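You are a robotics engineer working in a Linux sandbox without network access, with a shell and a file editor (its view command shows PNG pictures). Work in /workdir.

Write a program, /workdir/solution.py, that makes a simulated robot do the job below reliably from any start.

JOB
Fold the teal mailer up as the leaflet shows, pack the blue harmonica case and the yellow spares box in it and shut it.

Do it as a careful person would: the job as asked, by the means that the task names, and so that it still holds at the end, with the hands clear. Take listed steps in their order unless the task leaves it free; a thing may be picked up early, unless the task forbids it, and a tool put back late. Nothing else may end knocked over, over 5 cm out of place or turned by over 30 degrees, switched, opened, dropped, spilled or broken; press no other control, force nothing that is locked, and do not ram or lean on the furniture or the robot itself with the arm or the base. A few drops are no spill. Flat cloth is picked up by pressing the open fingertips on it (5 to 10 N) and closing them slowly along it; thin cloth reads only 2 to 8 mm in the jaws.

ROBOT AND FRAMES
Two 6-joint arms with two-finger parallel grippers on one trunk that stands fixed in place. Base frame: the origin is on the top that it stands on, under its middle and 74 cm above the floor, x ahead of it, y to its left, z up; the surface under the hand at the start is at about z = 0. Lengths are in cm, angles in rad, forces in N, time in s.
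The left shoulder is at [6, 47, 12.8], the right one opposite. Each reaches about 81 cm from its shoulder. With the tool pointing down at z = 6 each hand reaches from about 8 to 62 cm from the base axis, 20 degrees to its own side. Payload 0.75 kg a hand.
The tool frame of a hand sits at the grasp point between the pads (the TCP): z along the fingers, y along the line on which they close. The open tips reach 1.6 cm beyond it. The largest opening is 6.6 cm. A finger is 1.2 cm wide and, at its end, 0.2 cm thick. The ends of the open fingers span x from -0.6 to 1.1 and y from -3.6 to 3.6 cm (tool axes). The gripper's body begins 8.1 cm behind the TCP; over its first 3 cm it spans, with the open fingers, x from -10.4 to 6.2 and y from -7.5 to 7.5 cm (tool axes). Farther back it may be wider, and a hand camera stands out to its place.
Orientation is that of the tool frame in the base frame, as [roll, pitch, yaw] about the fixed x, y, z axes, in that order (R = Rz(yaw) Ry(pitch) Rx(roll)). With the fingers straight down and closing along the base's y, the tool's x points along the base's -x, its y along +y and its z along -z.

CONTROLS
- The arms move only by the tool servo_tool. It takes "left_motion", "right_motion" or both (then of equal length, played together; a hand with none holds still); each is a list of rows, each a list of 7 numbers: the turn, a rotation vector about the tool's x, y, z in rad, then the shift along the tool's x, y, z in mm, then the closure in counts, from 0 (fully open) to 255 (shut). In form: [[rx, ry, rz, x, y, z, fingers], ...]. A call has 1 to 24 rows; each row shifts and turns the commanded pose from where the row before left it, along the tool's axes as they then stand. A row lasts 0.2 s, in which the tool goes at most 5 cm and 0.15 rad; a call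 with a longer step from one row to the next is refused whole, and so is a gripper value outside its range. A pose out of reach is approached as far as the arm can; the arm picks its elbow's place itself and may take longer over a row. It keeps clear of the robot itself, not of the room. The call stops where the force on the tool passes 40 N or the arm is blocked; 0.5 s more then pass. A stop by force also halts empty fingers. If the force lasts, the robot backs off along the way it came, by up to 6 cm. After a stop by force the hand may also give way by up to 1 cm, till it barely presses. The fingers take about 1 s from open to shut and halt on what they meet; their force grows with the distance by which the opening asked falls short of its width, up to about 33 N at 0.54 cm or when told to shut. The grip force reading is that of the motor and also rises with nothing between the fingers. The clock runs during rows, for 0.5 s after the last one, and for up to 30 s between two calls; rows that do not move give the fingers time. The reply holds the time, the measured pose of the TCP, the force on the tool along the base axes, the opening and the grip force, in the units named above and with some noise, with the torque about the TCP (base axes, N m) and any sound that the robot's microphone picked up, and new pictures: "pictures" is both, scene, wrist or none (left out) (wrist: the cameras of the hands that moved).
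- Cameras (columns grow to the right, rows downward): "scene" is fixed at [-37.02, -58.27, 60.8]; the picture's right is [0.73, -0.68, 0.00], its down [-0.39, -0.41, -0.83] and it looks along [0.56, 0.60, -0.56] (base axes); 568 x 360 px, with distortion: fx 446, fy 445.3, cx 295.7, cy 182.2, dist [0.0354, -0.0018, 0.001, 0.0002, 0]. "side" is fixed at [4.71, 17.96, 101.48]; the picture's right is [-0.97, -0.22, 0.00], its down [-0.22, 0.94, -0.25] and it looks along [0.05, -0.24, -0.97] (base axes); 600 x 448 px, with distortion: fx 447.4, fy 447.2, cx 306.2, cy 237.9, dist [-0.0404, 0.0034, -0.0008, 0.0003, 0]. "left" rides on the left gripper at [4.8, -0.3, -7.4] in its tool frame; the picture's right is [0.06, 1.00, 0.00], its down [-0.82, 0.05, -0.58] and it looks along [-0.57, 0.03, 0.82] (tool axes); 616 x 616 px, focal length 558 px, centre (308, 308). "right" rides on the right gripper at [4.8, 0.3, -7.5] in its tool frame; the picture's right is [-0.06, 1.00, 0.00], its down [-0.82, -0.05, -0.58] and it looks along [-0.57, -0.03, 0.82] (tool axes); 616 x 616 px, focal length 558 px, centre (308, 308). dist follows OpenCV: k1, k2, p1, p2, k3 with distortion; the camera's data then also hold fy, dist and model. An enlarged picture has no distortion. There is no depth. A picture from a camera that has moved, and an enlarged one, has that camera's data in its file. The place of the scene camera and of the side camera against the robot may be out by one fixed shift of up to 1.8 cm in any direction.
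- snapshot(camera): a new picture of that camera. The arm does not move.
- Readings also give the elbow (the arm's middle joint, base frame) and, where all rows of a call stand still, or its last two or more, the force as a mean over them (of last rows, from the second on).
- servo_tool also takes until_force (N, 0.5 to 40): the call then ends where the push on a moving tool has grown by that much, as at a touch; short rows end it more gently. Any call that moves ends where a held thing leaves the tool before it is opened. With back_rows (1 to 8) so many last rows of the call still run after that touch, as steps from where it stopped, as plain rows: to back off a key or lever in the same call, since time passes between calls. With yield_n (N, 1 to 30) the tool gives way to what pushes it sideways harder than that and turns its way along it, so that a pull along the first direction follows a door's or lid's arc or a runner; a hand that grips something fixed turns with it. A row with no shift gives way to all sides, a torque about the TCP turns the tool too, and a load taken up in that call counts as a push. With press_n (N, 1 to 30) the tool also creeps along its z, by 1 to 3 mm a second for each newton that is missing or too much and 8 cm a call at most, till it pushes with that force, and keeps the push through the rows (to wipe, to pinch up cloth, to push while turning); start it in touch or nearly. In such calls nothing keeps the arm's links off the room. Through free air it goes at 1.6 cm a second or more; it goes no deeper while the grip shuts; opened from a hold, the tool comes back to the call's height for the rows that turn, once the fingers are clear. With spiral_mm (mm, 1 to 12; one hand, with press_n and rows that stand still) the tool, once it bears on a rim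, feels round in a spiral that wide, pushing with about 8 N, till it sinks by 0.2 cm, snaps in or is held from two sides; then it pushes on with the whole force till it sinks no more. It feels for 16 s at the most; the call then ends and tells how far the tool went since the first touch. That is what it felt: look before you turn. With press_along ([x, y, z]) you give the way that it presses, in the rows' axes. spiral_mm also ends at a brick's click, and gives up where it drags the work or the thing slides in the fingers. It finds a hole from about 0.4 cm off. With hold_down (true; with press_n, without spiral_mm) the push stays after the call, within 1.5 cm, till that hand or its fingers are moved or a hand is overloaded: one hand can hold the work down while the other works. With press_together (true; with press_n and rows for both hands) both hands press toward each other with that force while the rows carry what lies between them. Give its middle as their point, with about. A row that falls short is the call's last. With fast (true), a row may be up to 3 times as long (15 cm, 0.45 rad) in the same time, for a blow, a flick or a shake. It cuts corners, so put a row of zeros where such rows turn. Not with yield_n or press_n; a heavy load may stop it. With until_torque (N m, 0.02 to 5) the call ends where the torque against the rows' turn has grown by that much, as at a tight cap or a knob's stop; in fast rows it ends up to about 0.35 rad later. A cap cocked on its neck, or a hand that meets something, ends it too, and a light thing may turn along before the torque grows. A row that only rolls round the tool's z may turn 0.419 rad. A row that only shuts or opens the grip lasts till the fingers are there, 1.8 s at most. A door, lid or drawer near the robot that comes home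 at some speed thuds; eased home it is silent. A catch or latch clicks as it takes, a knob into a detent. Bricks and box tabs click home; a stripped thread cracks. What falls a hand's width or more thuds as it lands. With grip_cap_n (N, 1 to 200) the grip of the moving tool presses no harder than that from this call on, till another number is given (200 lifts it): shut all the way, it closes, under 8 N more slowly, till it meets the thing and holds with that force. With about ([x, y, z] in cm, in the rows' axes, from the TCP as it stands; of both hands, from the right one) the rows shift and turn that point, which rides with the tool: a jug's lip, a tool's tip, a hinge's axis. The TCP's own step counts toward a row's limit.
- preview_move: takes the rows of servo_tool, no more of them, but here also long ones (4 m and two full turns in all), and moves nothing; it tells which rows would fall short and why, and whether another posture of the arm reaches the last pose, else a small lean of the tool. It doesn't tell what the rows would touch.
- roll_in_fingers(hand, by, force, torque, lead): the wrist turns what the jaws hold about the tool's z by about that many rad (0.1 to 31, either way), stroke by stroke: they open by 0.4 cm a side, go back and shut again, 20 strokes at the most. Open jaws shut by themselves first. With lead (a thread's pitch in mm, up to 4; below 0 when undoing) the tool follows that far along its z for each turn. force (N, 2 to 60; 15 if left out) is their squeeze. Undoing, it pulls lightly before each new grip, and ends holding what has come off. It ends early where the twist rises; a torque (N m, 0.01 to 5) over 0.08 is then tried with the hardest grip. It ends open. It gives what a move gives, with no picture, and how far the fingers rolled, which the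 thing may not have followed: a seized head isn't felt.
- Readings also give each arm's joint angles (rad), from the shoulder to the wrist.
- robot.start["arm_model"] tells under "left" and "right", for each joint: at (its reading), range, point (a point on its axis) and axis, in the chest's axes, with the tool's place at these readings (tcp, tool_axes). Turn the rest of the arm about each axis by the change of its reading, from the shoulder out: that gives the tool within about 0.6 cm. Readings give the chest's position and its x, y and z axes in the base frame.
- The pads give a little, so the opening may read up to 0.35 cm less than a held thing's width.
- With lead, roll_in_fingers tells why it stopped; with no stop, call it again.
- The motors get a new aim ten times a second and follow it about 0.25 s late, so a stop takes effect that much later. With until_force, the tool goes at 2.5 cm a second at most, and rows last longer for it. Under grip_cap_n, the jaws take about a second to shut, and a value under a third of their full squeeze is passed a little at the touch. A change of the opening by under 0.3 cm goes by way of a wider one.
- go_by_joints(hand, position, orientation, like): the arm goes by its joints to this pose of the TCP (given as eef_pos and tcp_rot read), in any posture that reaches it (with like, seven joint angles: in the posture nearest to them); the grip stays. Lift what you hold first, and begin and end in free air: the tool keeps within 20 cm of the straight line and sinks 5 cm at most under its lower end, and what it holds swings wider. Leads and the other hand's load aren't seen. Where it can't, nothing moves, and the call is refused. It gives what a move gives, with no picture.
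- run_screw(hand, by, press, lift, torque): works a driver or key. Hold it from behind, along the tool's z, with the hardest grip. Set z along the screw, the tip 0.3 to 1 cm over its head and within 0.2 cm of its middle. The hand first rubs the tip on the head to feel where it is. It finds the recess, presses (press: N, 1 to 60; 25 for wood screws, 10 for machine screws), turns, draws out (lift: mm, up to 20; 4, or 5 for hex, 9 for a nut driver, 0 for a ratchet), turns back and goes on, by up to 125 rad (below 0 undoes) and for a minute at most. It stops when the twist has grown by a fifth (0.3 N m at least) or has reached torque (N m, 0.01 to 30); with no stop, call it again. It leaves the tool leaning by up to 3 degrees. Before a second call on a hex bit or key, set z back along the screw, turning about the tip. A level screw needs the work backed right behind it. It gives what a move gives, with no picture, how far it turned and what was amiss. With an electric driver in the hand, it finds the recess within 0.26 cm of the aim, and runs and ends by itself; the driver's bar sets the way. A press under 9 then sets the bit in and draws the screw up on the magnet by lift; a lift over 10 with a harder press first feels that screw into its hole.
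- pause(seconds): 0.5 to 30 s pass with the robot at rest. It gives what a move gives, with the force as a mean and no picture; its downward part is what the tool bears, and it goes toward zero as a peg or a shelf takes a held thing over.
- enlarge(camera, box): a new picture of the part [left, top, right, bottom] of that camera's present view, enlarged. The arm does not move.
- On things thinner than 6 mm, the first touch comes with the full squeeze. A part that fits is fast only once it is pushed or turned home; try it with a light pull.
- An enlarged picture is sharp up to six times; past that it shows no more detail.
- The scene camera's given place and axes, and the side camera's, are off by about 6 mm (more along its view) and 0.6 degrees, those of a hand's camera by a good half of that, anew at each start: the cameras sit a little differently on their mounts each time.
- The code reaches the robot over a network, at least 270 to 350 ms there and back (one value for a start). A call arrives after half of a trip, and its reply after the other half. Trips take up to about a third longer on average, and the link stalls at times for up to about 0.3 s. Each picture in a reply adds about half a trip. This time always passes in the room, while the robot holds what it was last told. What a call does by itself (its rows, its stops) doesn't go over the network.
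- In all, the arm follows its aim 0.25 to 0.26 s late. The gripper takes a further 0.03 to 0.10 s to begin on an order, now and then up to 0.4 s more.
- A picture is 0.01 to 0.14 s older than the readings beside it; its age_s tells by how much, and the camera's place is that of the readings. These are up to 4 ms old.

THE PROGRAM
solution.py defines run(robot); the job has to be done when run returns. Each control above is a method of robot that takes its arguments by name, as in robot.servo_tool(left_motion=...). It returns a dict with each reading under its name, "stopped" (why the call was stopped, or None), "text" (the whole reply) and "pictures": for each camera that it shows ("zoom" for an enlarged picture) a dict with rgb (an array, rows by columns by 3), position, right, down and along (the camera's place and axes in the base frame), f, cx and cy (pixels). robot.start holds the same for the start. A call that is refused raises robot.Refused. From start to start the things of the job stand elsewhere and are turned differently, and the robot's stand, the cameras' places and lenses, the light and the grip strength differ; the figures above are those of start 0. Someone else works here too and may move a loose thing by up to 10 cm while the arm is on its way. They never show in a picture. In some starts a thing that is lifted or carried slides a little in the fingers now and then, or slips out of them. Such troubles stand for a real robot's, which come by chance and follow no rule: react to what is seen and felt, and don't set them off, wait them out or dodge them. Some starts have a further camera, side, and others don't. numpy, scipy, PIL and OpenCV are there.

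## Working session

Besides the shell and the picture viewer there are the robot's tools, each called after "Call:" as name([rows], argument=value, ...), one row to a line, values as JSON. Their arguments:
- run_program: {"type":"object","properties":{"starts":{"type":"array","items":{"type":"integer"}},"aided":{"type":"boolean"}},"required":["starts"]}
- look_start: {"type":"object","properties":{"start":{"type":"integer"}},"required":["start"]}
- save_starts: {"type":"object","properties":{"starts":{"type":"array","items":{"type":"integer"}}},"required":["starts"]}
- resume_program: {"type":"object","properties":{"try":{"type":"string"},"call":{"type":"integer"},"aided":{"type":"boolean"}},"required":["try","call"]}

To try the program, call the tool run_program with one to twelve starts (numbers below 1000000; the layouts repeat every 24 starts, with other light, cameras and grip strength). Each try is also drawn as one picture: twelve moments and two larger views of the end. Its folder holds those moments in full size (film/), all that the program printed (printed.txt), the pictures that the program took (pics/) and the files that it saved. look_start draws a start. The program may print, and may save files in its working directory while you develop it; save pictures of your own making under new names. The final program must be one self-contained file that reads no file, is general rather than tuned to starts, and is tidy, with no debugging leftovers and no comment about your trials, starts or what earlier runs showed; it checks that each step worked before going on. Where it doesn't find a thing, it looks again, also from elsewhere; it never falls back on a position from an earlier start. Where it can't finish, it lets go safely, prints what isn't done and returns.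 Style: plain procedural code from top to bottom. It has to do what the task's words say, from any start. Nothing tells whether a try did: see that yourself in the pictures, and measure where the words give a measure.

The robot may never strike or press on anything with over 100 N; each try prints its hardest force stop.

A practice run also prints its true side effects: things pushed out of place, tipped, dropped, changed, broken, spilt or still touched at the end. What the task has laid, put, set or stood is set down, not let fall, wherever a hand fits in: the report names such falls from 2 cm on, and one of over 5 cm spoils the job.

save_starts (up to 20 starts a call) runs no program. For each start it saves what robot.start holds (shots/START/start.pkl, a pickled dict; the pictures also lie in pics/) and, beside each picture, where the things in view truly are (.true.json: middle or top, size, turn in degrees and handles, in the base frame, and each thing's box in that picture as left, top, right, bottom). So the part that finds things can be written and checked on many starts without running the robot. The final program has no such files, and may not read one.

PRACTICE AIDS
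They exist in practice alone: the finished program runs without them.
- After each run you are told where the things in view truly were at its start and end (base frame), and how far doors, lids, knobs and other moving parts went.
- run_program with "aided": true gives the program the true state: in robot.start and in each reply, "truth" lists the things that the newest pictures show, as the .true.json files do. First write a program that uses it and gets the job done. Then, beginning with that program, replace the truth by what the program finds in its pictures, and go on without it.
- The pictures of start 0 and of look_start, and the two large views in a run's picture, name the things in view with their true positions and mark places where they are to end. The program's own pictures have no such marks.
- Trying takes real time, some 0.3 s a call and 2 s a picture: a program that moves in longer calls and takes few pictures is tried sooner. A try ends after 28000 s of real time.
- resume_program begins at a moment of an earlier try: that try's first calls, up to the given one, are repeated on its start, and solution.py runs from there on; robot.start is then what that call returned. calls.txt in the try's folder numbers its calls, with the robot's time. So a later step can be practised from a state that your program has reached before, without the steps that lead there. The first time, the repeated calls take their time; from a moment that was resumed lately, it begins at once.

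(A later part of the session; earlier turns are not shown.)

View /workdir/v/side0.png

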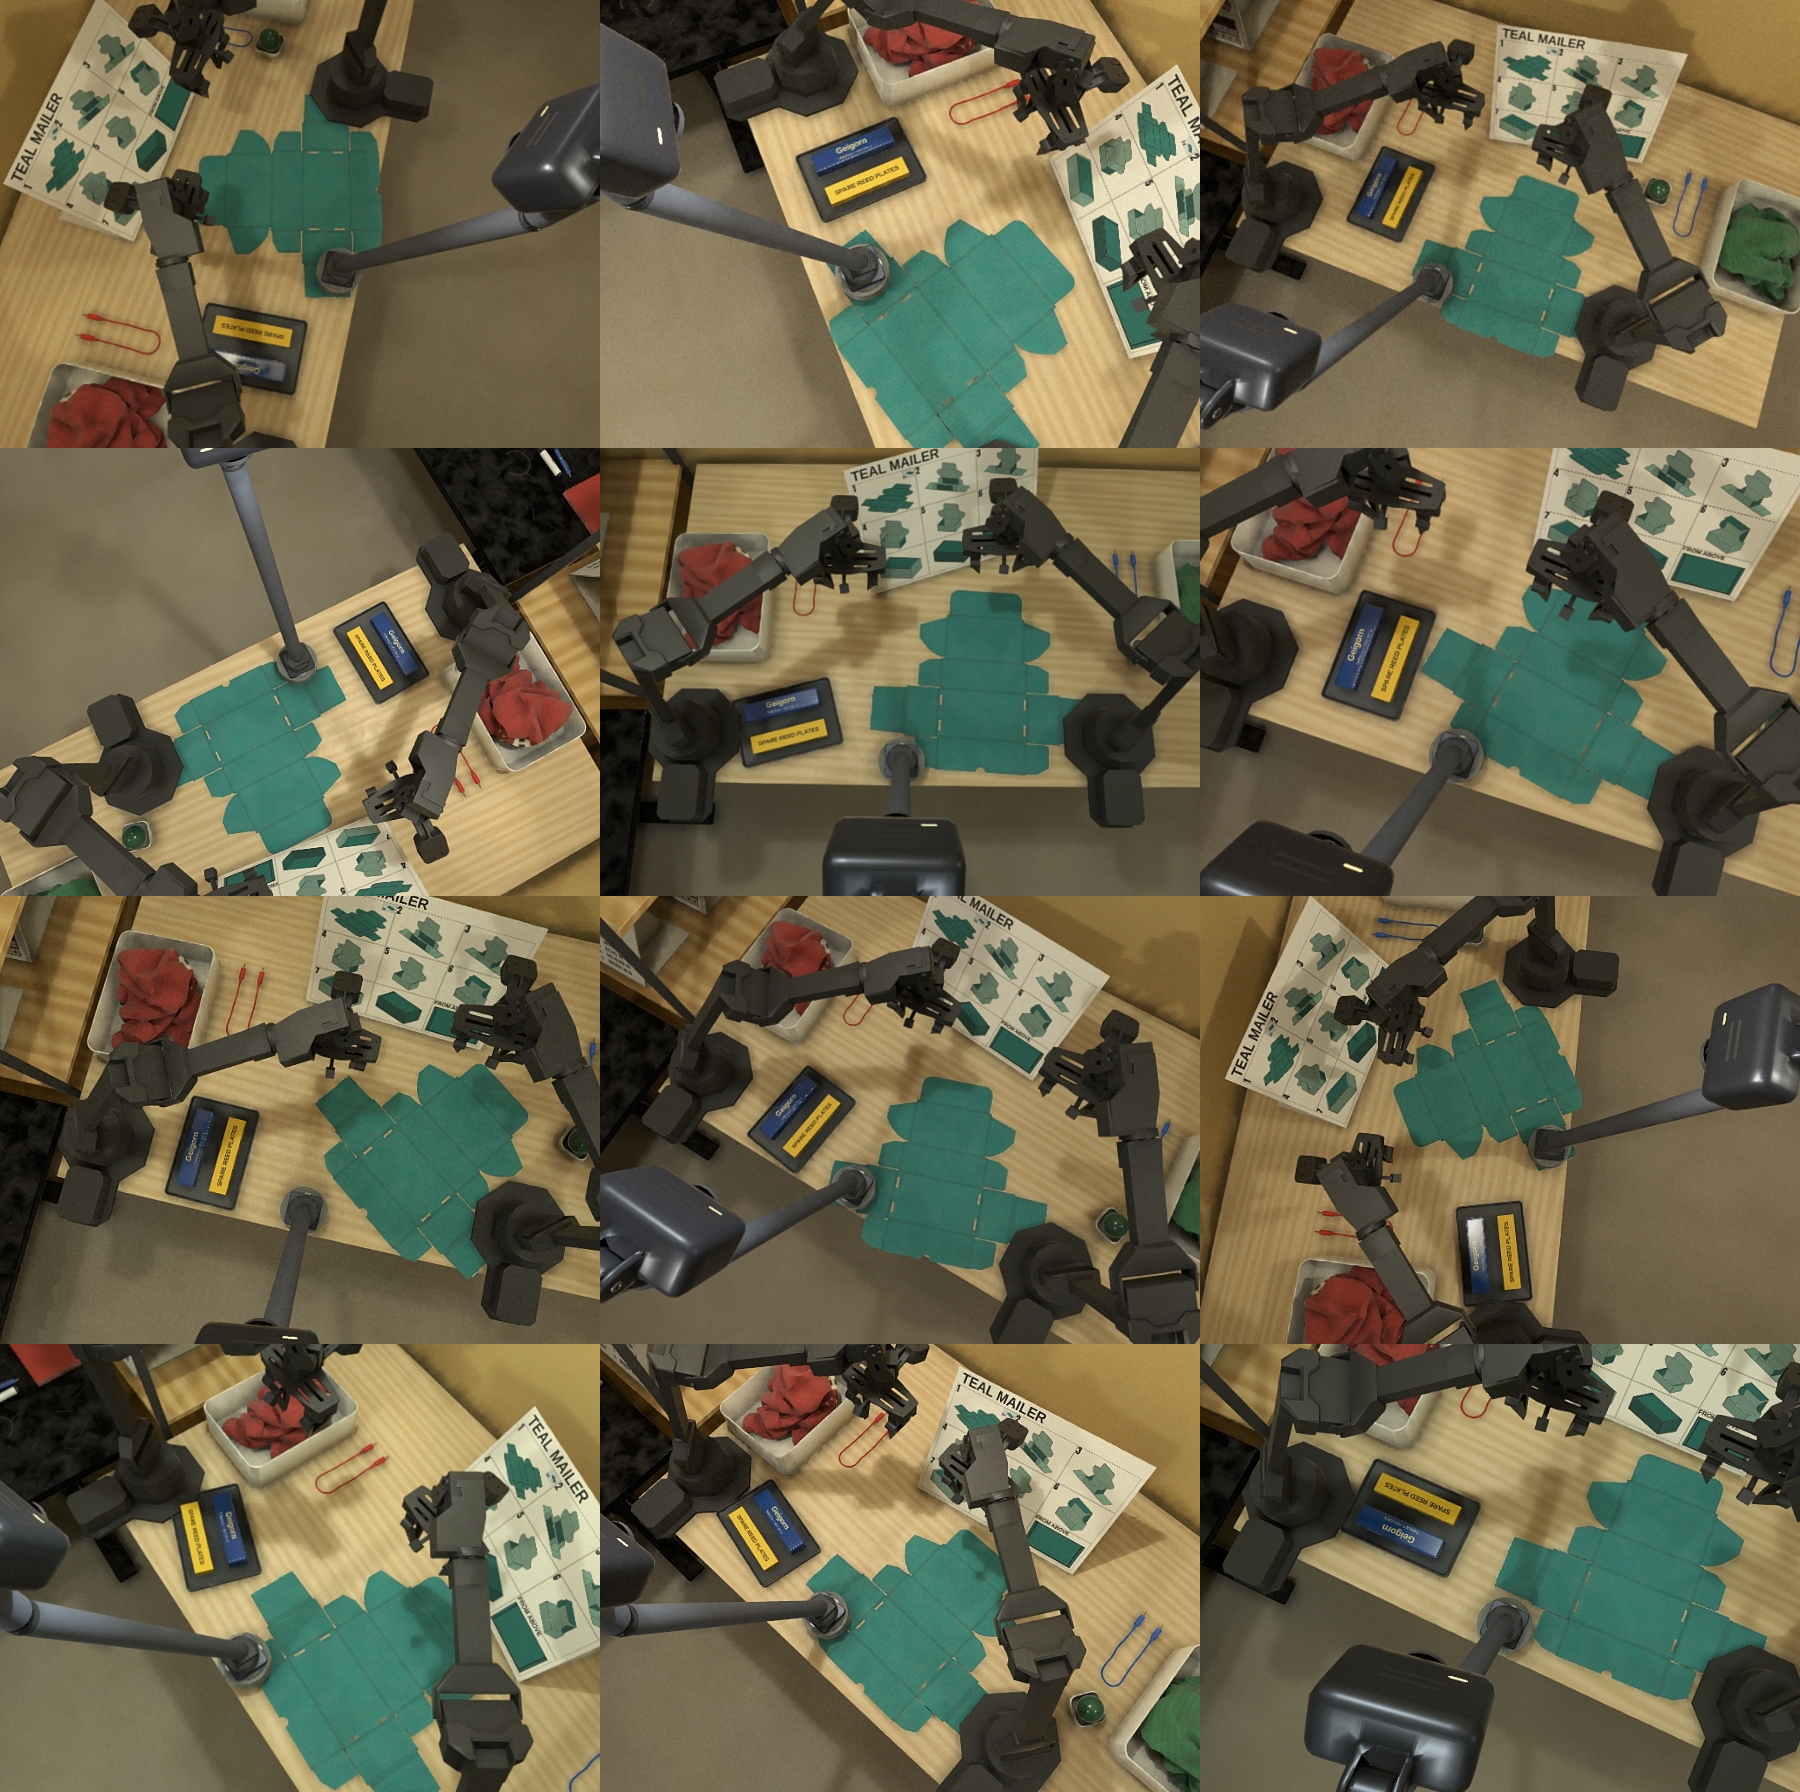

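View /workdir/v/side1.png

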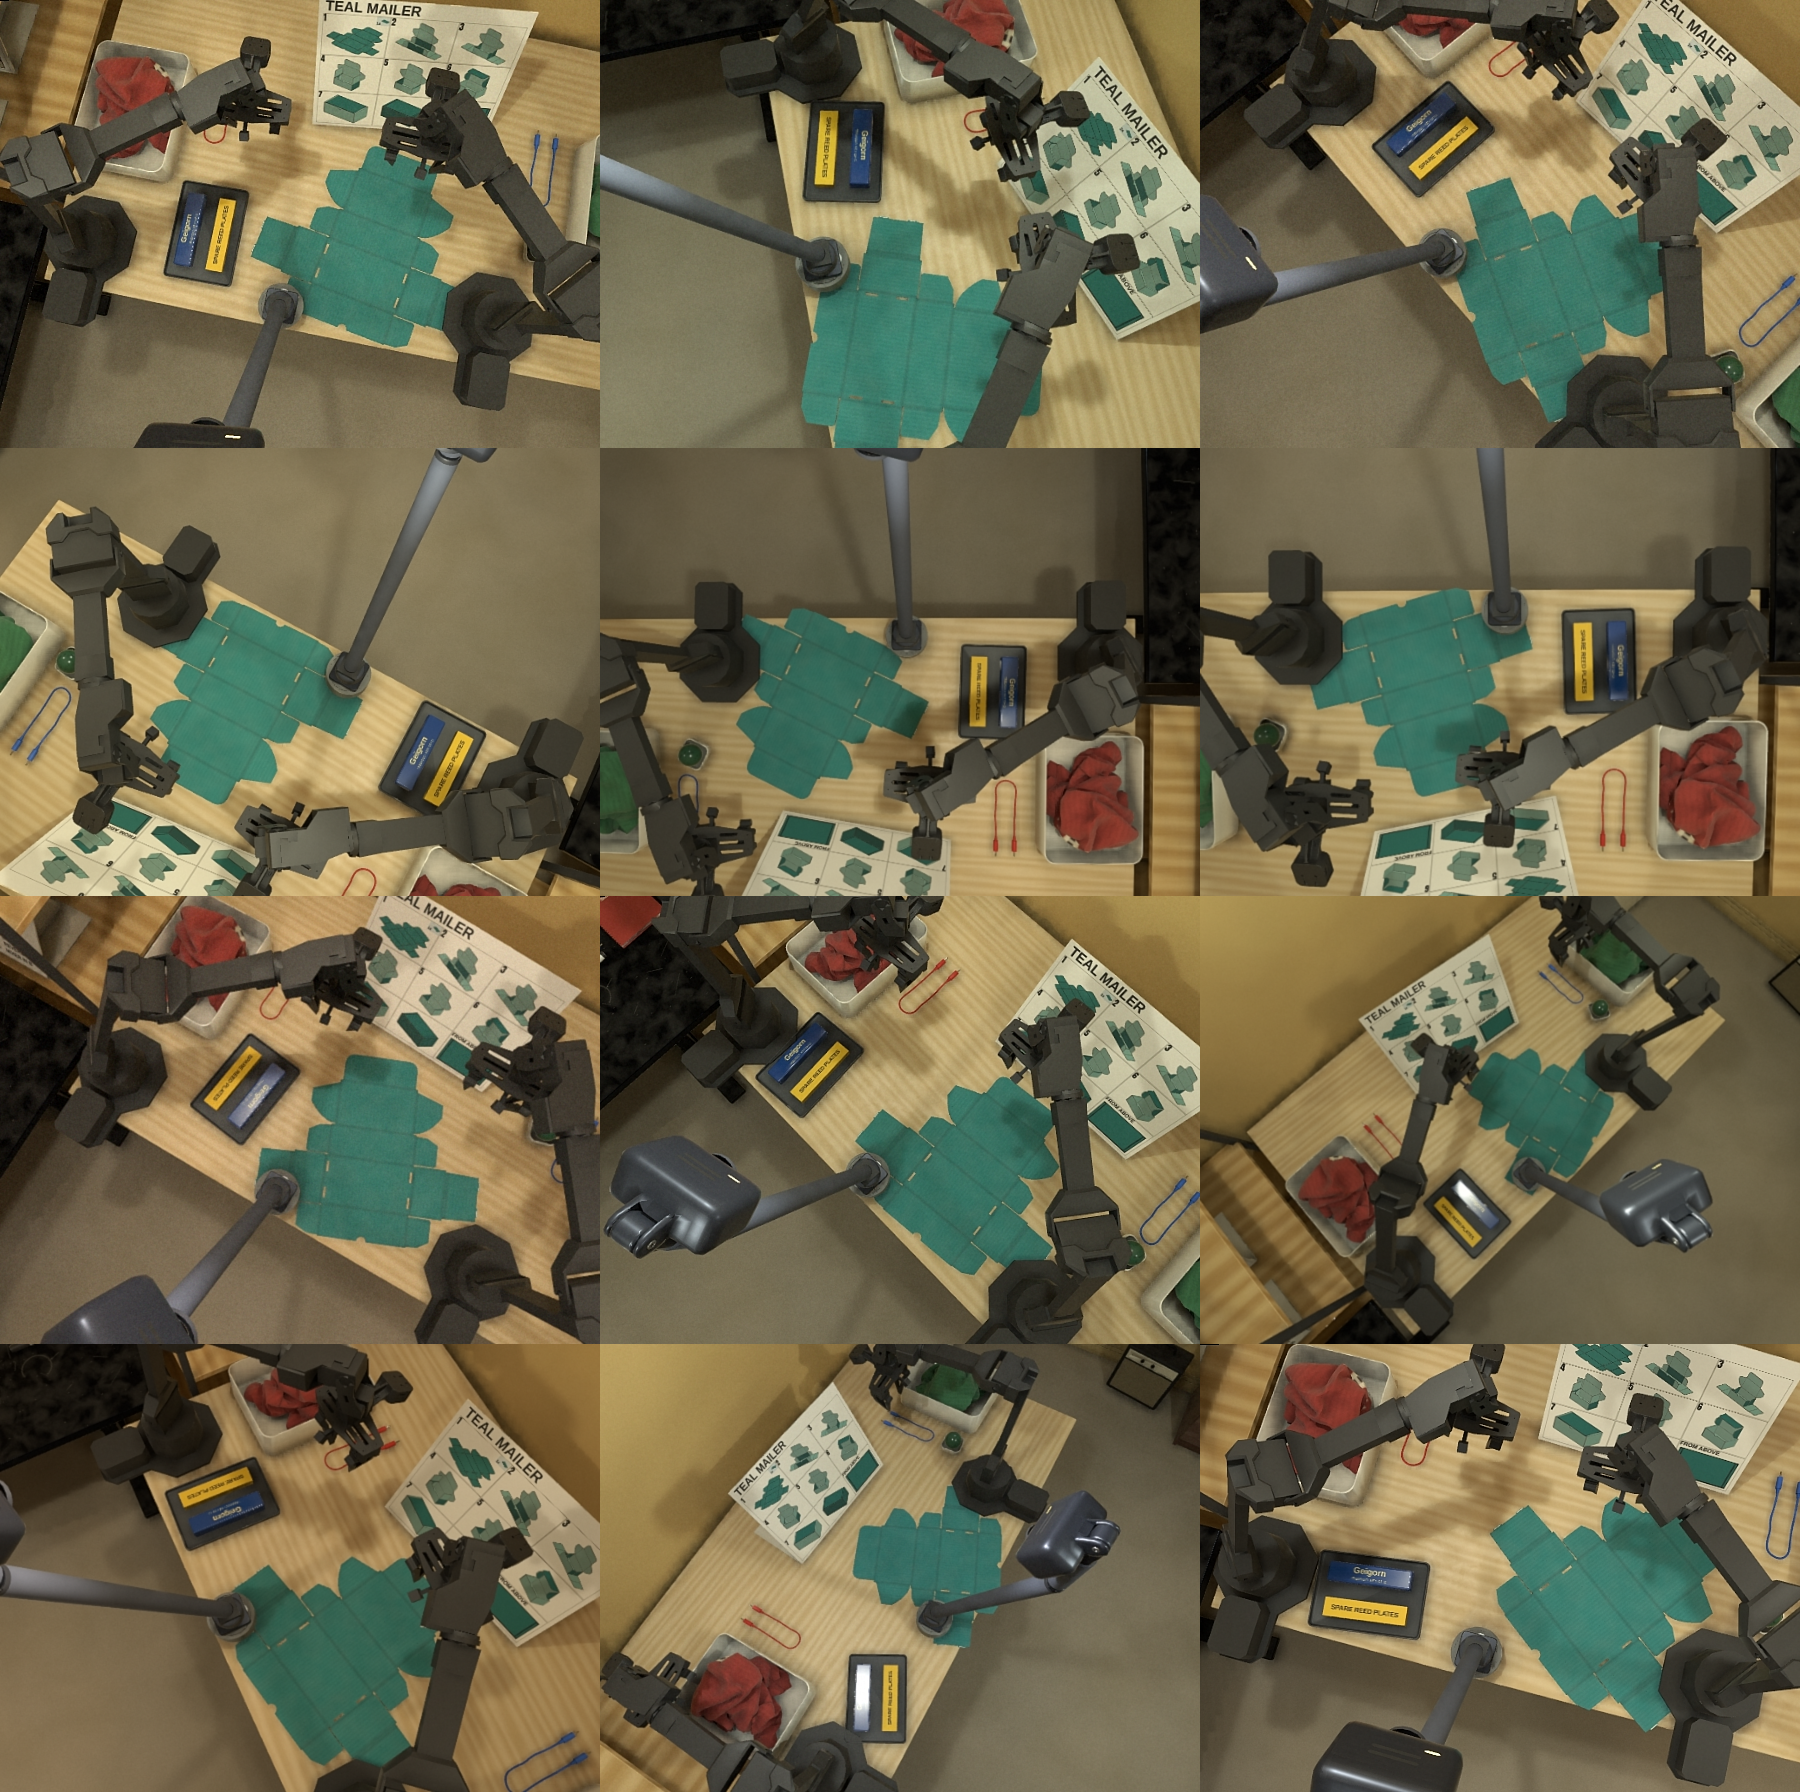

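View /workdir/v/scene0.png

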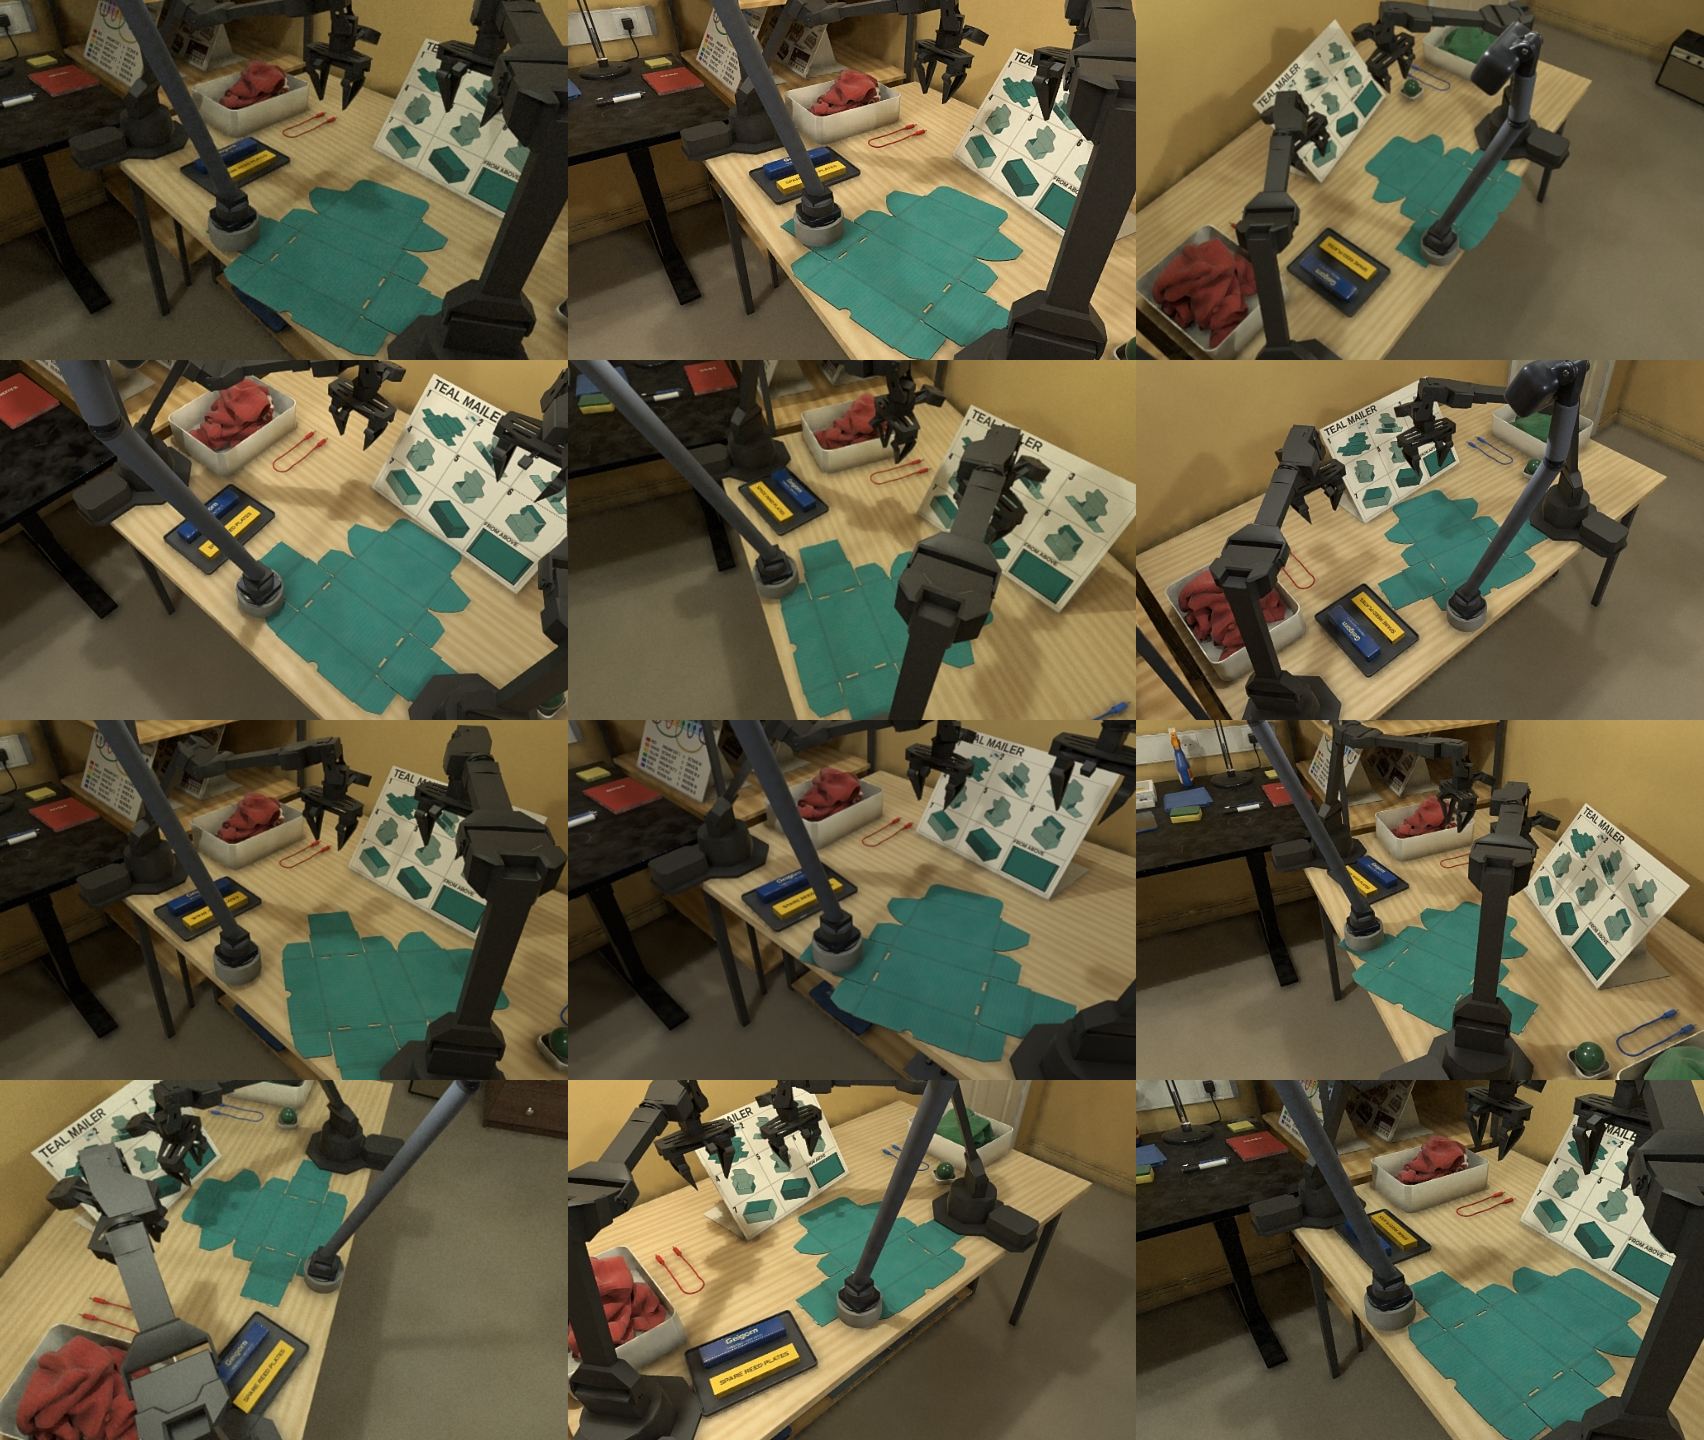

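```bash
cd /workdir && cat > solution.py <<'EOF'
import numpy as np, os, sys, pickle
def run(robot):
    print(os.getcwd(), os.listdir('.'), sys.path)
    print([m for m in dir(robot) if not m.startswith('_')])
    out={}
    out['a']=robot.enlarge(camera='side',box=[120,30,300,230])
    out['b']=robot.enlarge(camera='side',box=[120,40,250,160])
    out['c']=robot.enlarge(camera='side',box=[240,130,420,320])
    print(out['c']['text'])
    print(out['c'].keys())
    print(out['c'].get('truth'))
    pickle.dump(out,open('out.pkl','wb'))
EOF
```

```text
(no output)
```

Call:
run_program(starts=[22], aided=true)

```text
start 22: the program ran to its end; ended at 1 s after 3 calls; force stops 0; side effects: none; picture: runs/003_start22/film.png
truly, at the start (base frame, cm): teal mailer middle [2.3, -19.6, 0.2], turned -67.0 degrees; blue harmonica case middle [6.5, 27.7, 1.8], turned -61.0 degrees; teal mailer inside top [2.7, -19.5, 0.3], turned -67.0 degrees; yellow spares box middle [0.1, 24.3, 1.3], turned -61.0 degrees; red t-shirt middle [34.7, 43.3, 4.8], its own corners (two of the hem, then the upper outer ends) [[34.0, 52.7, 0.7], [36.7, 42.3, 0.6], [21.8, 51.3, 1.6], [40.7, 50.2, 0.5]], the middle of its top edge [31.5, 32.2, 0.8], 12% lying open; white tub middle [32.5, 42.5, 4.3], turned -90.0 degrees; blue plug middle [45.9, -52.8, 0.6], turned -90.0 degrees; blue patch lead middle [36.2, -55.1, 0.3]; blue plug middle [45.9, -57.4, 0.6], turned -90.0 degrees; trackball ball middle [22.4, -55.5, 3.1], turned 96.0 degrees; small white dish middle [22.4, -55.5, 1.0], turned -84.0 degrees; red plug middle [45.9, 26.4, 0.6], turned -90.0 degrees; red patch lead middle [36.2, 24.2, 0.3]; green t-shirt middle [31.9, -73.9, 5.0], its own corners (two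 of the hem, then the upper outer ends) [[27.6, -83.7, 0.6], [29.5, -80.5, 0.5], [35.9, -83.5, 3.4], [34.4, -83.5, 0.8]], the middle of its top edge [34.0, -68.0, 8.3], 13% lying open; red plug middle [45.9, 21.8, 0.6], turned -90.0 degrees; white tub middle [32.5, -73.5, 4.3], turned -90.0 degrees
truly, at the end (base frame, cm): teal mailer middle [2.3, -19.6, 0.2], turned -67.0 degrees; blue harmonica case middle [6.5, 27.7, 1.8], turned -61.0 degrees; teal mailer inside top [2.7, -19.5, 0.3], turned -67.0 degrees; yellow spares box middle [0.1, 24.3, 1.3], turned -61.0 degrees; red t-shirt middle [34.7, 43.3, 4.8], its own corners (two of the hem, then the upper outer ends) [[34.0, 52.7, 0.7], [36.7, 42.3, 0.6], [21.8, 51.3, 1.6], [40.7, 50.2, 0.5]], the middle of its top edge [31.5, 32.2, 0.8], 12% lying open; white tub middle [32.5, 42.5, 4.3], turned -90.0 degrees; blue plug middle [45.9, -52.8, 0.6], turned -90.0 degrees; blue patch lead middle [36.2, -55.1, 0.3]; blue plug middle [45.9, -57.4, 0.6], turned -90.0 degrees; trackball ball middle [22.4, -55.5, 3.1], turned 96.0 degrees; small white dish middle [22.4, -55.5, 1.0], turned -84.0 degrees; red plug middle [45.9, 26.4, 0.6], turned -90.0 degrees; red patch lead middle [36.2, 24.2, 0.3]; green t-shirt middle [31.9, -73.9, 5.0], its own corners (two of the hem, then the upper outer ends) [[27.6, -83.7, 0.6], [29.5, -80.5, 0.5], [35.9, -83.5, 3.4], [34.4, -83.5, 0.8]], the middle of its top edge [34.0, -68.0, 8.3], 13% lying open; red plug middle [45.9, 21.8, 0.6], turned -90.0 degrees; white tub middle [32.5, -73.5, 4.3], turned -90.0 degrees
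'truth', 'pictures'])
[{'name': 'teal mailer', 'centre': [2.3, -19.6, 0.2], 'size': [20.6, 11.3, 0.3], 'yaw': -67.0, 'tilt': 0, 'foot_top_z': [0.0, 0.3]}, {'name': 'blue harmonica case', 'centre': [6.5, 27.7, 1.8], 'size': [17.0, 4.0, 2.8], 'yaw': -61.0, 'tilt': 0, 'foot_top_z': [0.4, 3.2]}, {'name': 'teal mailer inside', 'top': [2.7, -19.5, 0.3], 'size': [16.2, 8.6], 'yaw': -67.0}, {'name': 'yellow spares box', 'centre': [0.1, 24.3, 1.3], 'size': [16.8, 3.8, 1.8], 'yaw': -61.0, 'tilt': 0, 'foot_top_z': [0.4, 2.2]}, {'name': 'red t-shirt', 'centre': [34.7, 43.3, 4.8], 'corners': [[20.0, 49.7, 1.1], [24.6, 34.8, 0.6], [42.3, 37.0, 6.5], [41.9, 52.4, 0.7]], 'top_z': 14.8, 'own_corners': [[34.0, 52.7, 0.7], [36.7, 42.3, 0.6], [21.8, 51.3, 1.6], [40.7, 50.2, 0.5]], 'lies_open': 0.12, 'neck': [31.5, 32.2, 0.8]}, {'name': 'white tub', 'centre': [32.5, 42.5, 4.3], 'size': [22.2, 29.0, 8.5], 'yaw': -90.0, 'tilt': 0, 'foot_top_z': [0.0, 8.5]}, {'name': 'blue plug', 'centre': [45.9, -52.8, 0.6], 'size': [1.2, 1.2, 5.0], 'yaw': -90.0, 'tilt': 90, 'foot_top_z': [0.0, 1.2]}, {'name': 'blue patch lead', 'centre': [36.2, -55.1, 0.3], 'corners': [[30.3, -53.5, 0.2], [30.1, -56.9, 0.2], [43.6, -57.4, 0.6], [43.6, -52.8, 0.6]], 'top_z': 0.6}, {'name': 'blue plug', 'centre': [45.9, -57.4, 0.6], 'size': [1.2, 1.2, 5.0], 'yaw': -90.0, 'tilt': 90, 'foot_top_z': [0.0, 1.2]}, {'name': 'trackball ball', 'centre': [22.4, -55.5, 3.1], 'size': [5.5, 5.5, 5.5], 'yaw': 96.0, 'tilt': 0, 'foot_top_z': [0.4, 5.9]}, {'name': 'small white dish', 'centre': [22.4, -55.5, 1.0], 'size': [6.6, 6.6, 2.0], 'yaw': -84.0, 'tilt': 0, 'foot_top_z': [0.0, 2.0]}, {'name': 'red plug', 'centre': [45.9, 26.4, 0.6], 'size': [1.2, 1.2, 5.0], 'yaw': -90.0, 'tilt': 90, 'foot_top_z': [0.0, 1.2]}, {'name': 'red patch lead', 'centre':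 [36.2, 24.2, 0.3], 'corners': [[30.6, 26.1, 0.2], [30.4, 22.6, 0.2], [43.6, 21.8, 0.6], [43.6, 26.4, 0.6]], 'top_z': 0.6}, {'name': 'green t-shirt', 'centre': [31.9, -73.9, 5.0], 'corners': [[21.6, -83.4, 1.9], [41.4, -81.9, 0.9], [43.7, -69.3, 1.3], [23.2, -65.2, 7.2]], 'top_z': 14.5, 'own_corners': [[27.6, -83.7, 0.6], [29.5, -80.5, 0.5], [35.9, -83.5, 3.4], [34.4, -83.5, 0.8]], 'lies_open': 0.13, 'neck': [34.0, -68.0, 8.3]}, {'name': 'red plug', 'centre': [45.9, 21.8, 0.6], 'size': [1.2, 1.2, 5.0], 'yaw': -90.0, 'tilt': 90, 'foot_top_z': [0.0, 1.2]}, {'name': 'white tub', 'centre': [32.5, -73.5, 4.3], 'size': [22.2, 29.0, 8.5], 'yaw': -90.0, 'tilt': 0, 'foot_top_z': [0.0, 8.5]}]
```

```bash
cd /workdir && ls -R runs/003_start22 | head -60; cut -c1-700 runs/003_start22/printed.txt; cat runs/003_start22/calls.txt; python3 -c "
from PIL import Image; import glob
for f in sorted(glob.glob('runs/003_start22/*/*.png')): print(f, Image.open(f).size)"
```

```text
runs/003_start22:
calls.txt
film
film.png
out.pkl
pics
printed.txt
solution.py

runs/003_start22/film:
00_0s.png
01_0s.png
02_0s.png
03_0s.png
04_0s.png
05_0s.png
06_1s.png
07_1s.png
08_1s.png
09_1s.png
10_1s.png
11_1s.png

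runs/003_start22/pics:
000_left.json
000_left.png
000_right.json
000_right.png
000_scene.json
000_scene.png
000_side.json
000_side.png
001_zoom.json
001_zoom.png
002_zoom.json
002_zoom.png
003_zoom.json
003_zoom.png
['Refused', 'start']
2.34 times; it has an f, cx and cy of its own
dict_keys(['stopped', 'text', '2.34 times; it has an f, cx and cy of its own', 'truth', 'pictures'])
[{'name': 'teal mailer', 'centre': [2.3, -19.6, 0.2], 'size': [20.6, 11.3, 0.3], 'yaw': -67.0, 'tilt': 0, 'foot_top_z': [0.0, 0.3]}, {'name': 'blue harmonica case', 'centre': [6.5, 27.7, 1.8], 'size': [17.0, 4.0, 2.8], 'yaw': -61.0, 'tilt': 0, 'foot_top_z': [0.4, 3.2]}, {'name': 'teal mailer inside', 'top': [2.7, -19.5, 0.3], 'size': [16.2, 8.6], 'yaw': -67.0}, {'name': 'yellow spares box', 'centre': [0.1, 24.3, 1.3], 'size': [16.8, 3.8, 1.8], 'yaw': -61.0, 'tilt': 0, 'foot_top_z': [0.4, 2.2]}, {'name': 'red t-shirt', 'centre': [34.7, 43.3, 4.8], 'corners': [[20.0, 49.7, 1.1], [24.6, 34.8, 0.6], [42.3, 37.0, 6.5], [41.9, 52.4, 0.7]], 'top_z': 14.8, 'own_corners': [[34.0, 52.7, 0.7], [36.7, 4
1 0.2 s enlarge
2 0.7 s enlarge
3 1.1 s enlarge
runs/003_start22/film/00_0s.png (640, 400)
runs/003_start22/film/01_0s.png (640, 400)
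runs/003_start22/film/02_0s.png (640, 400)
runs/003_start22/film/03_0s.png (640, 400)
runs/003_start22/film/04_0s.png (640, 400)
runs/003_start22/film/05_0s.png (640, 400)
runs/003_start22/film/06_1s.png (640, 400)
runs/003_start22/film/07_1s.png (640, 400)
runs/003_start22/film/08_1s.png (640, 400)
runs/003_start22/film/09_1s.png (640, 400)
runs/003_start22/film/10_1s.png (640, 400)
runs/003_start22/film/11_1s.png (640, 400)
runs/003_start22/pics/000_left.png (616, 616)
runs/003_start22/pics/000_right.png (616, 616)
runs/003_start22/pics/000_scene.png (568, 360)
runs/003_start22/pics/000_side.png (600, 448)
runs/003_start22/pics/001_zoom.png (600, 447)
runs/003_start22/pics/002_zoom.png (600, 447)
runs/003_start22/pics/003_zoom.png (600, 447)
```

View /workdir/runs/003_start22/pics/001_zoom.png

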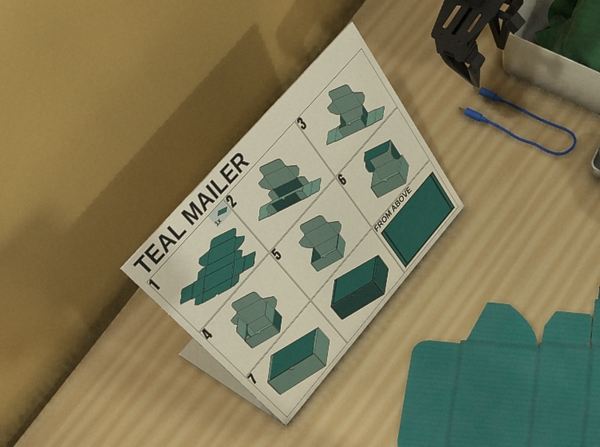

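View /workdir/runs/003_start22/film.png

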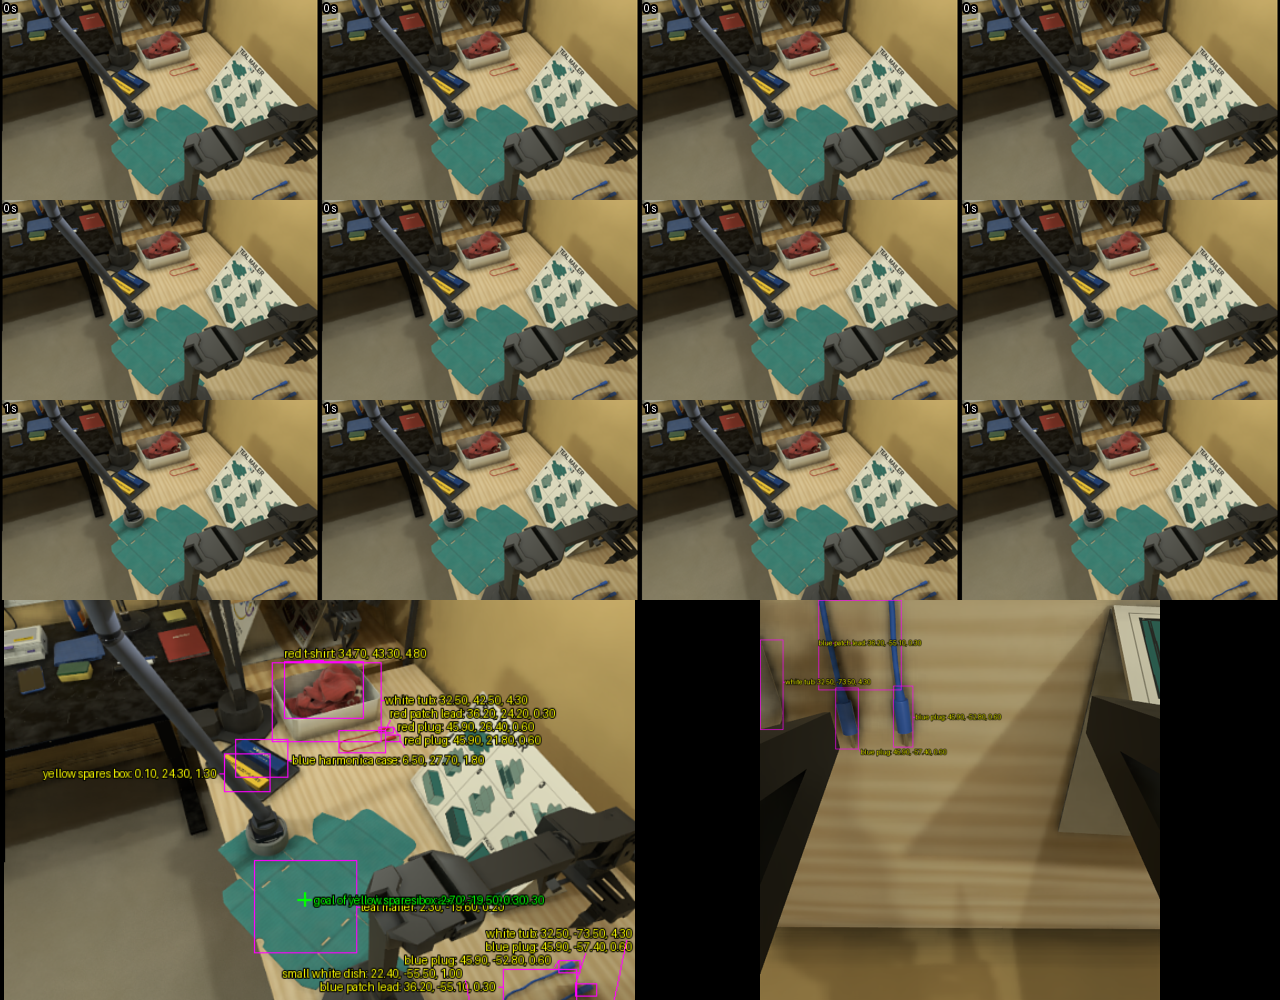

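```bash
cd /workdir && cat > solution.py <<'EOF'
import numpy as np, os, sys, pickle, time
from scipy.spatial.transform import Rotation as Rot
def pose(r,h): return np.array(r[h+'_eef_pos']), Rot.from_euler('xyz',r[h+'_tcp_rot']).as_matrix()
def rows(p,R,p1,R1,n,g):
    out=[]; rv=Rot.from_matrix(R.T@R1).as_rotvec()/n
    for i in range(n):
        out.append([*rv,*(R.T@(p1-p)/n*10),g]); R=R@Rot.from_rotvec(rv).as_matrix()
    return [[float(x) for x in r] for r in out]
def run(robot):
    r=robot.start
    D=np.diag([-1.,1,-1])
    t=time.time()
    r=robot.servo_tool(left_motion=rows(*pose(r,'left'),np.array([36,45,30]),D,20,0),right_motion=rows(*pose(r,'right'),np.array([36,-62,30]),D,20,0))
    print(r['text'],time.time()-t)
    for i in range(3):
        r=robot.servo_tool(left_motion=[[0]*7]*2,right_motion=[[0]*7]*2)
        print(r['left_eef_pos'],r['right_eef_pos'],r['left_ft_force'],r['right_ft_force'])
    out={}
    out['s']=robot.snapshot(camera='side')
    for i,b in enumerate([[285,20,495,170],[295,35,395,110],[350,40,450,115],[400,50,500,125],[285,70,385,145],[345,80,445,155],[390,85,490,160]]):
        out[i]=robot.enlarge(camera='side',box=b)
    for i,b in enumerate([[200,165,430,370],[265,165,400,265],[205,230,340,330],[270,240,405,340],[235,280,370,380]]):
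        out[10+i]=robot.enlarge(camera='side',box=b)
    pickle.dump(out,open('out.pkl','wb'))
EOF
```

```text
(no output)
```

Call:
run_program(starts=[2], aided=true)

```text
start 2: the program ran to its end; ended at 16 s after 17 calls; force stops 0; side effects: none; picture: runs/004_start2/film.png
truly, at the start (base frame, cm): teal mailer middle [5.2, -18.7, 0.2], turned -89.0 degrees; blue harmonica case middle [18.2, 23.7, 1.8], turned -1.0 degrees; teal mailer inside top [5.6, -18.7, 0.3], turned -89.0 degrees; yellow spares box middle [18.0, 16.5, 1.3], turned -1.0 degrees; teal mailer left lid wing middle [23.5, -6.7, 0.2], turned to 0.0 degrees (shut 90.0, open 0.0); red patch lead middle [41.2, 24.2, 0.3]; goods tray middle [18.1, 20.1, 0.6], turned -91.0 degrees; red plug middle [50.9, 21.8, 0.6], turned -90.0 degrees; teal mailer tuck flap middle [32.4, -18.5, 0.2], turned to -0.0 degrees (shut 90.0, open 0.0); teal mailer lid middle [23.7, -18.6, 0.2], turned to -0.0 degrees (shut 90.0, open 0.0); teal mailer right lid wing middle [23.7, -30.5, 0.2], turned to 0.0 degrees (shut 90.0, open 0.0); teal mailer left back ear middle [14.3, -6.1, 0.2], turned to 0.0 degrees (shut 90.0, open 0.0); red plug middle [50.9, 26.4, 0.6], turned -90.0 degrees; teal mailer back wall middle [14.5, -18.6, 0.2], turned to -0.0 degrees (shut 90.0, open 0.0); mailer leaflet middle [55.6, -17.2, 13.3], turned -79.0 degrees; teal mailer right back ear middle [14.5, -31.2, 0.2], turned to 0.0 degrees (shut 90.0, open 0.0)
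truly, at the end (base frame, cm): teal mailer middle [5.2, -18.7, 0.2], turned -89.0 degrees; blue harmonica case middle [18.2, 23.7, 1.8], turned -1.0 degrees; teal mailer inside top [5.6, -18.7, 0.3], turned -89.0 degrees; yellow spares box middle [18.0, 16.5, 1.3], turned -1.0 degrees; red t-shirt middle [39.7, 43.3, 4.8], its own corners (two of the hem, then the upper outer ends) [[39.0, 52.7, 0.7], [41.7, 42.3, 0.6], [26.8, 51.3, 1.6], [45.7, 50.2, 0.5]], the middle of its top edge [36.5, 32.2, 0.8], 12% lying open; green t-shirt middle [36.9, -73.9, 5.0], its own corners (two of the hem, then the upper outer ends) [[32.6, -83.7, 0.6], [34.5, -80.5, 0.5], [40.9, -83.5, 3.4], [39.4, -83.5, 0.8]], the middle of its top edge [39.0, -68.0, 8.3], 13% lying open; white tub middle [37.5, 42.5, 4.3], turned -90.0 degrees; white tub middle [37.5, -73.5, 4.3], turned -90.0 degrees; blue patch lead middle [41.2, -55.1, 0.3]; trackball ball middle [43.5, -45.7, 3.1], turned 86.0 degrees; blue plug middle [50.9, -57.4, 0.6], turned -90.0 degrees; blue plug middle [50.9, -52.8, 0.6], turned -90.0 degrees; small white dish middle [43.5, -45.7, 1.0], turned -94.0 degrees; red patch lead middle [41.2, 24.2, 0.3]; red plug middle [50.9, 26.4, 0.6], turned -90.0 degrees; red plug middle [50.9, 21.8, 0.6], turned -90.0 degrees
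truly, parts that move: teal mailer left lid wing turns from 90 (shut) to 0 (open) degrees: 0 at the start, 0 to 0 on the way, 0 at the end; teal mailer tuck flap turns from 90 (shut) to 0 (open) degrees: -0 at the start, -0 to -0 on the way, -0 at the end; teal mailer lid turns from 90 (shut) to 0 (open) degrees: -0 at the start, -0 to -0 on the way, -0 at the end; teal mailer right lid wing turns from 90 (shut) to 0 (open) degrees: 0 at the start, 0 to 0 on the way, 0 at the end; teal mailer left back ear turns from 90 (shut) to 0 (open) degrees: 0 at the start, 0 to 0 on the way, 0 at the end; teal mailer back wall turns from 90 (shut) to 0 (open) degrees: -0 at the start, -0 to -0 on the way, -0 at the end; teal mailer right back ear turns from 90 (shut) to 0 (open) degrees: 0 at the start, 0 to 0 on the way, 0 at the end
clock: 4.7
left_eef_pos: [36.18, 45.23, 29.19]
left_tcp_rot: [-3.129, -0.023, 3.14]
left_ft_force: [1.2, -1.0, -7.9]
left_torque: [0.07, -0.33, 0.06]
left_width: 6.6
left_grip_force: 0.1
left_joint angles: [0.051, -0.155, 0.0, 1.531, 0.014, 1.789, 0.051]
left_elbow: [7.21, 46.9, 43.4]
right_eef_pos: [36.09, -62.14, 29.89]
right_tcp_rot: [3.133, -0.004, 3.142]
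right_ft_force: [-10.5, 5.2, -9.4]
right_torque: [-0.16, -0.31, -0.03]
right_width: 6.6
right_grip_force: 0.0
right_joint angles: [-0.469, -0.044, 0.0, 1.386, 0.007, 1.808, -0.469]
right_elbow: [10.09, -49.1, 43.01]
left joints allow a turn about the tool's z of: [2.967, -2.967]
right joints allow a turn about the tool's z of: [3.491, -2.443]
chest position: [0.01, -0.01, 12.8]
chest axes: [[1.0, 0.0, 0.0], [0.0, 1.0, 0.0], [0.0, 0.0, 1.0]] 3.943692684173584
[36.18, 45.3, 29.3] [36.12, -62.23, 29.88] [0.7, -1.3, -7.3] [-9.2, 6.0, -8.1]
[36.18, 45.3, 29.35] [36.13, -62.24, 29.9] [1.6, 0.1, -6.4] [-9.5, 5.8, -7.7]
[36.18, 45.32, 29.38] [36.14, -62.25, 29.91] [1.2, -1.6, -5.6] [-7.8, 4.8, -6.2]
```

```bash
cd /workdir && cat > mont.py <<'EOF'
import sys
from PIL import Image, ImageDraw
def mont(files,out,cols=3,w=600):
    ims=[Image.open(f).convert('RGB') if isinstance(f,str) else Image.fromarray(f) for f in files]
    ims=[im.resize((w,int(im.size[1]*w/im.size[0])),Image.LANCZOS) for im in ims]
    h=max(im.size[1] for im in ims); rows=(len(ims)+cols-1)//cols
    M=Image.new('RGB',(w*cols,h*rows))
    for i,im in enumerate(ims):
        if isinstance(files[i],str): ImageDraw.Draw(im).text((3,3),files[i].split('/')[-1][:-4],fill=(255,0,255))
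        M.paste(im,((i%cols)*w,(i//cols)*h))
    M.save(out)
if __name__=='__main__':
    mont(sys.argv[4:],sys.argv[1],int(sys.argv[2]),int(sys.argv[3]))
EOF
ls runs/004_start2/pics; cd runs/004_start2/pics; F=($(ls *zoom.png)); python3 /workdir/mont.py /workdir/v/a.png 3 600 ${F[@]:1:6};  python3 /workdir/mont.py /workdir/v/b.png 2 800 ${F[@]:8:4}
```

```text
000_left.json
000_left.png
000_right.json
000_right.png
000_scene.json
000_scene.png
000_side.json
000_side.png
006_side.json
006_side.png
007_zoom.json
007_zoom.png
008_zoom.json
008_zoom.png
009_zoom.json
009_zoom.png
010_zoom.json
010_zoom.png
012_zoom.json
012_zoom.png
013_zoom.json
013_zoom.png
014_zoom.json
014_zoom.png
015_zoom.json
015_zoom.png
016_zoom.json
016_zoom.png
017_zoom.json
017_zoom.png
018_zoom.json
018_zoom.png
019_zoom.json
019_zoom.png
```

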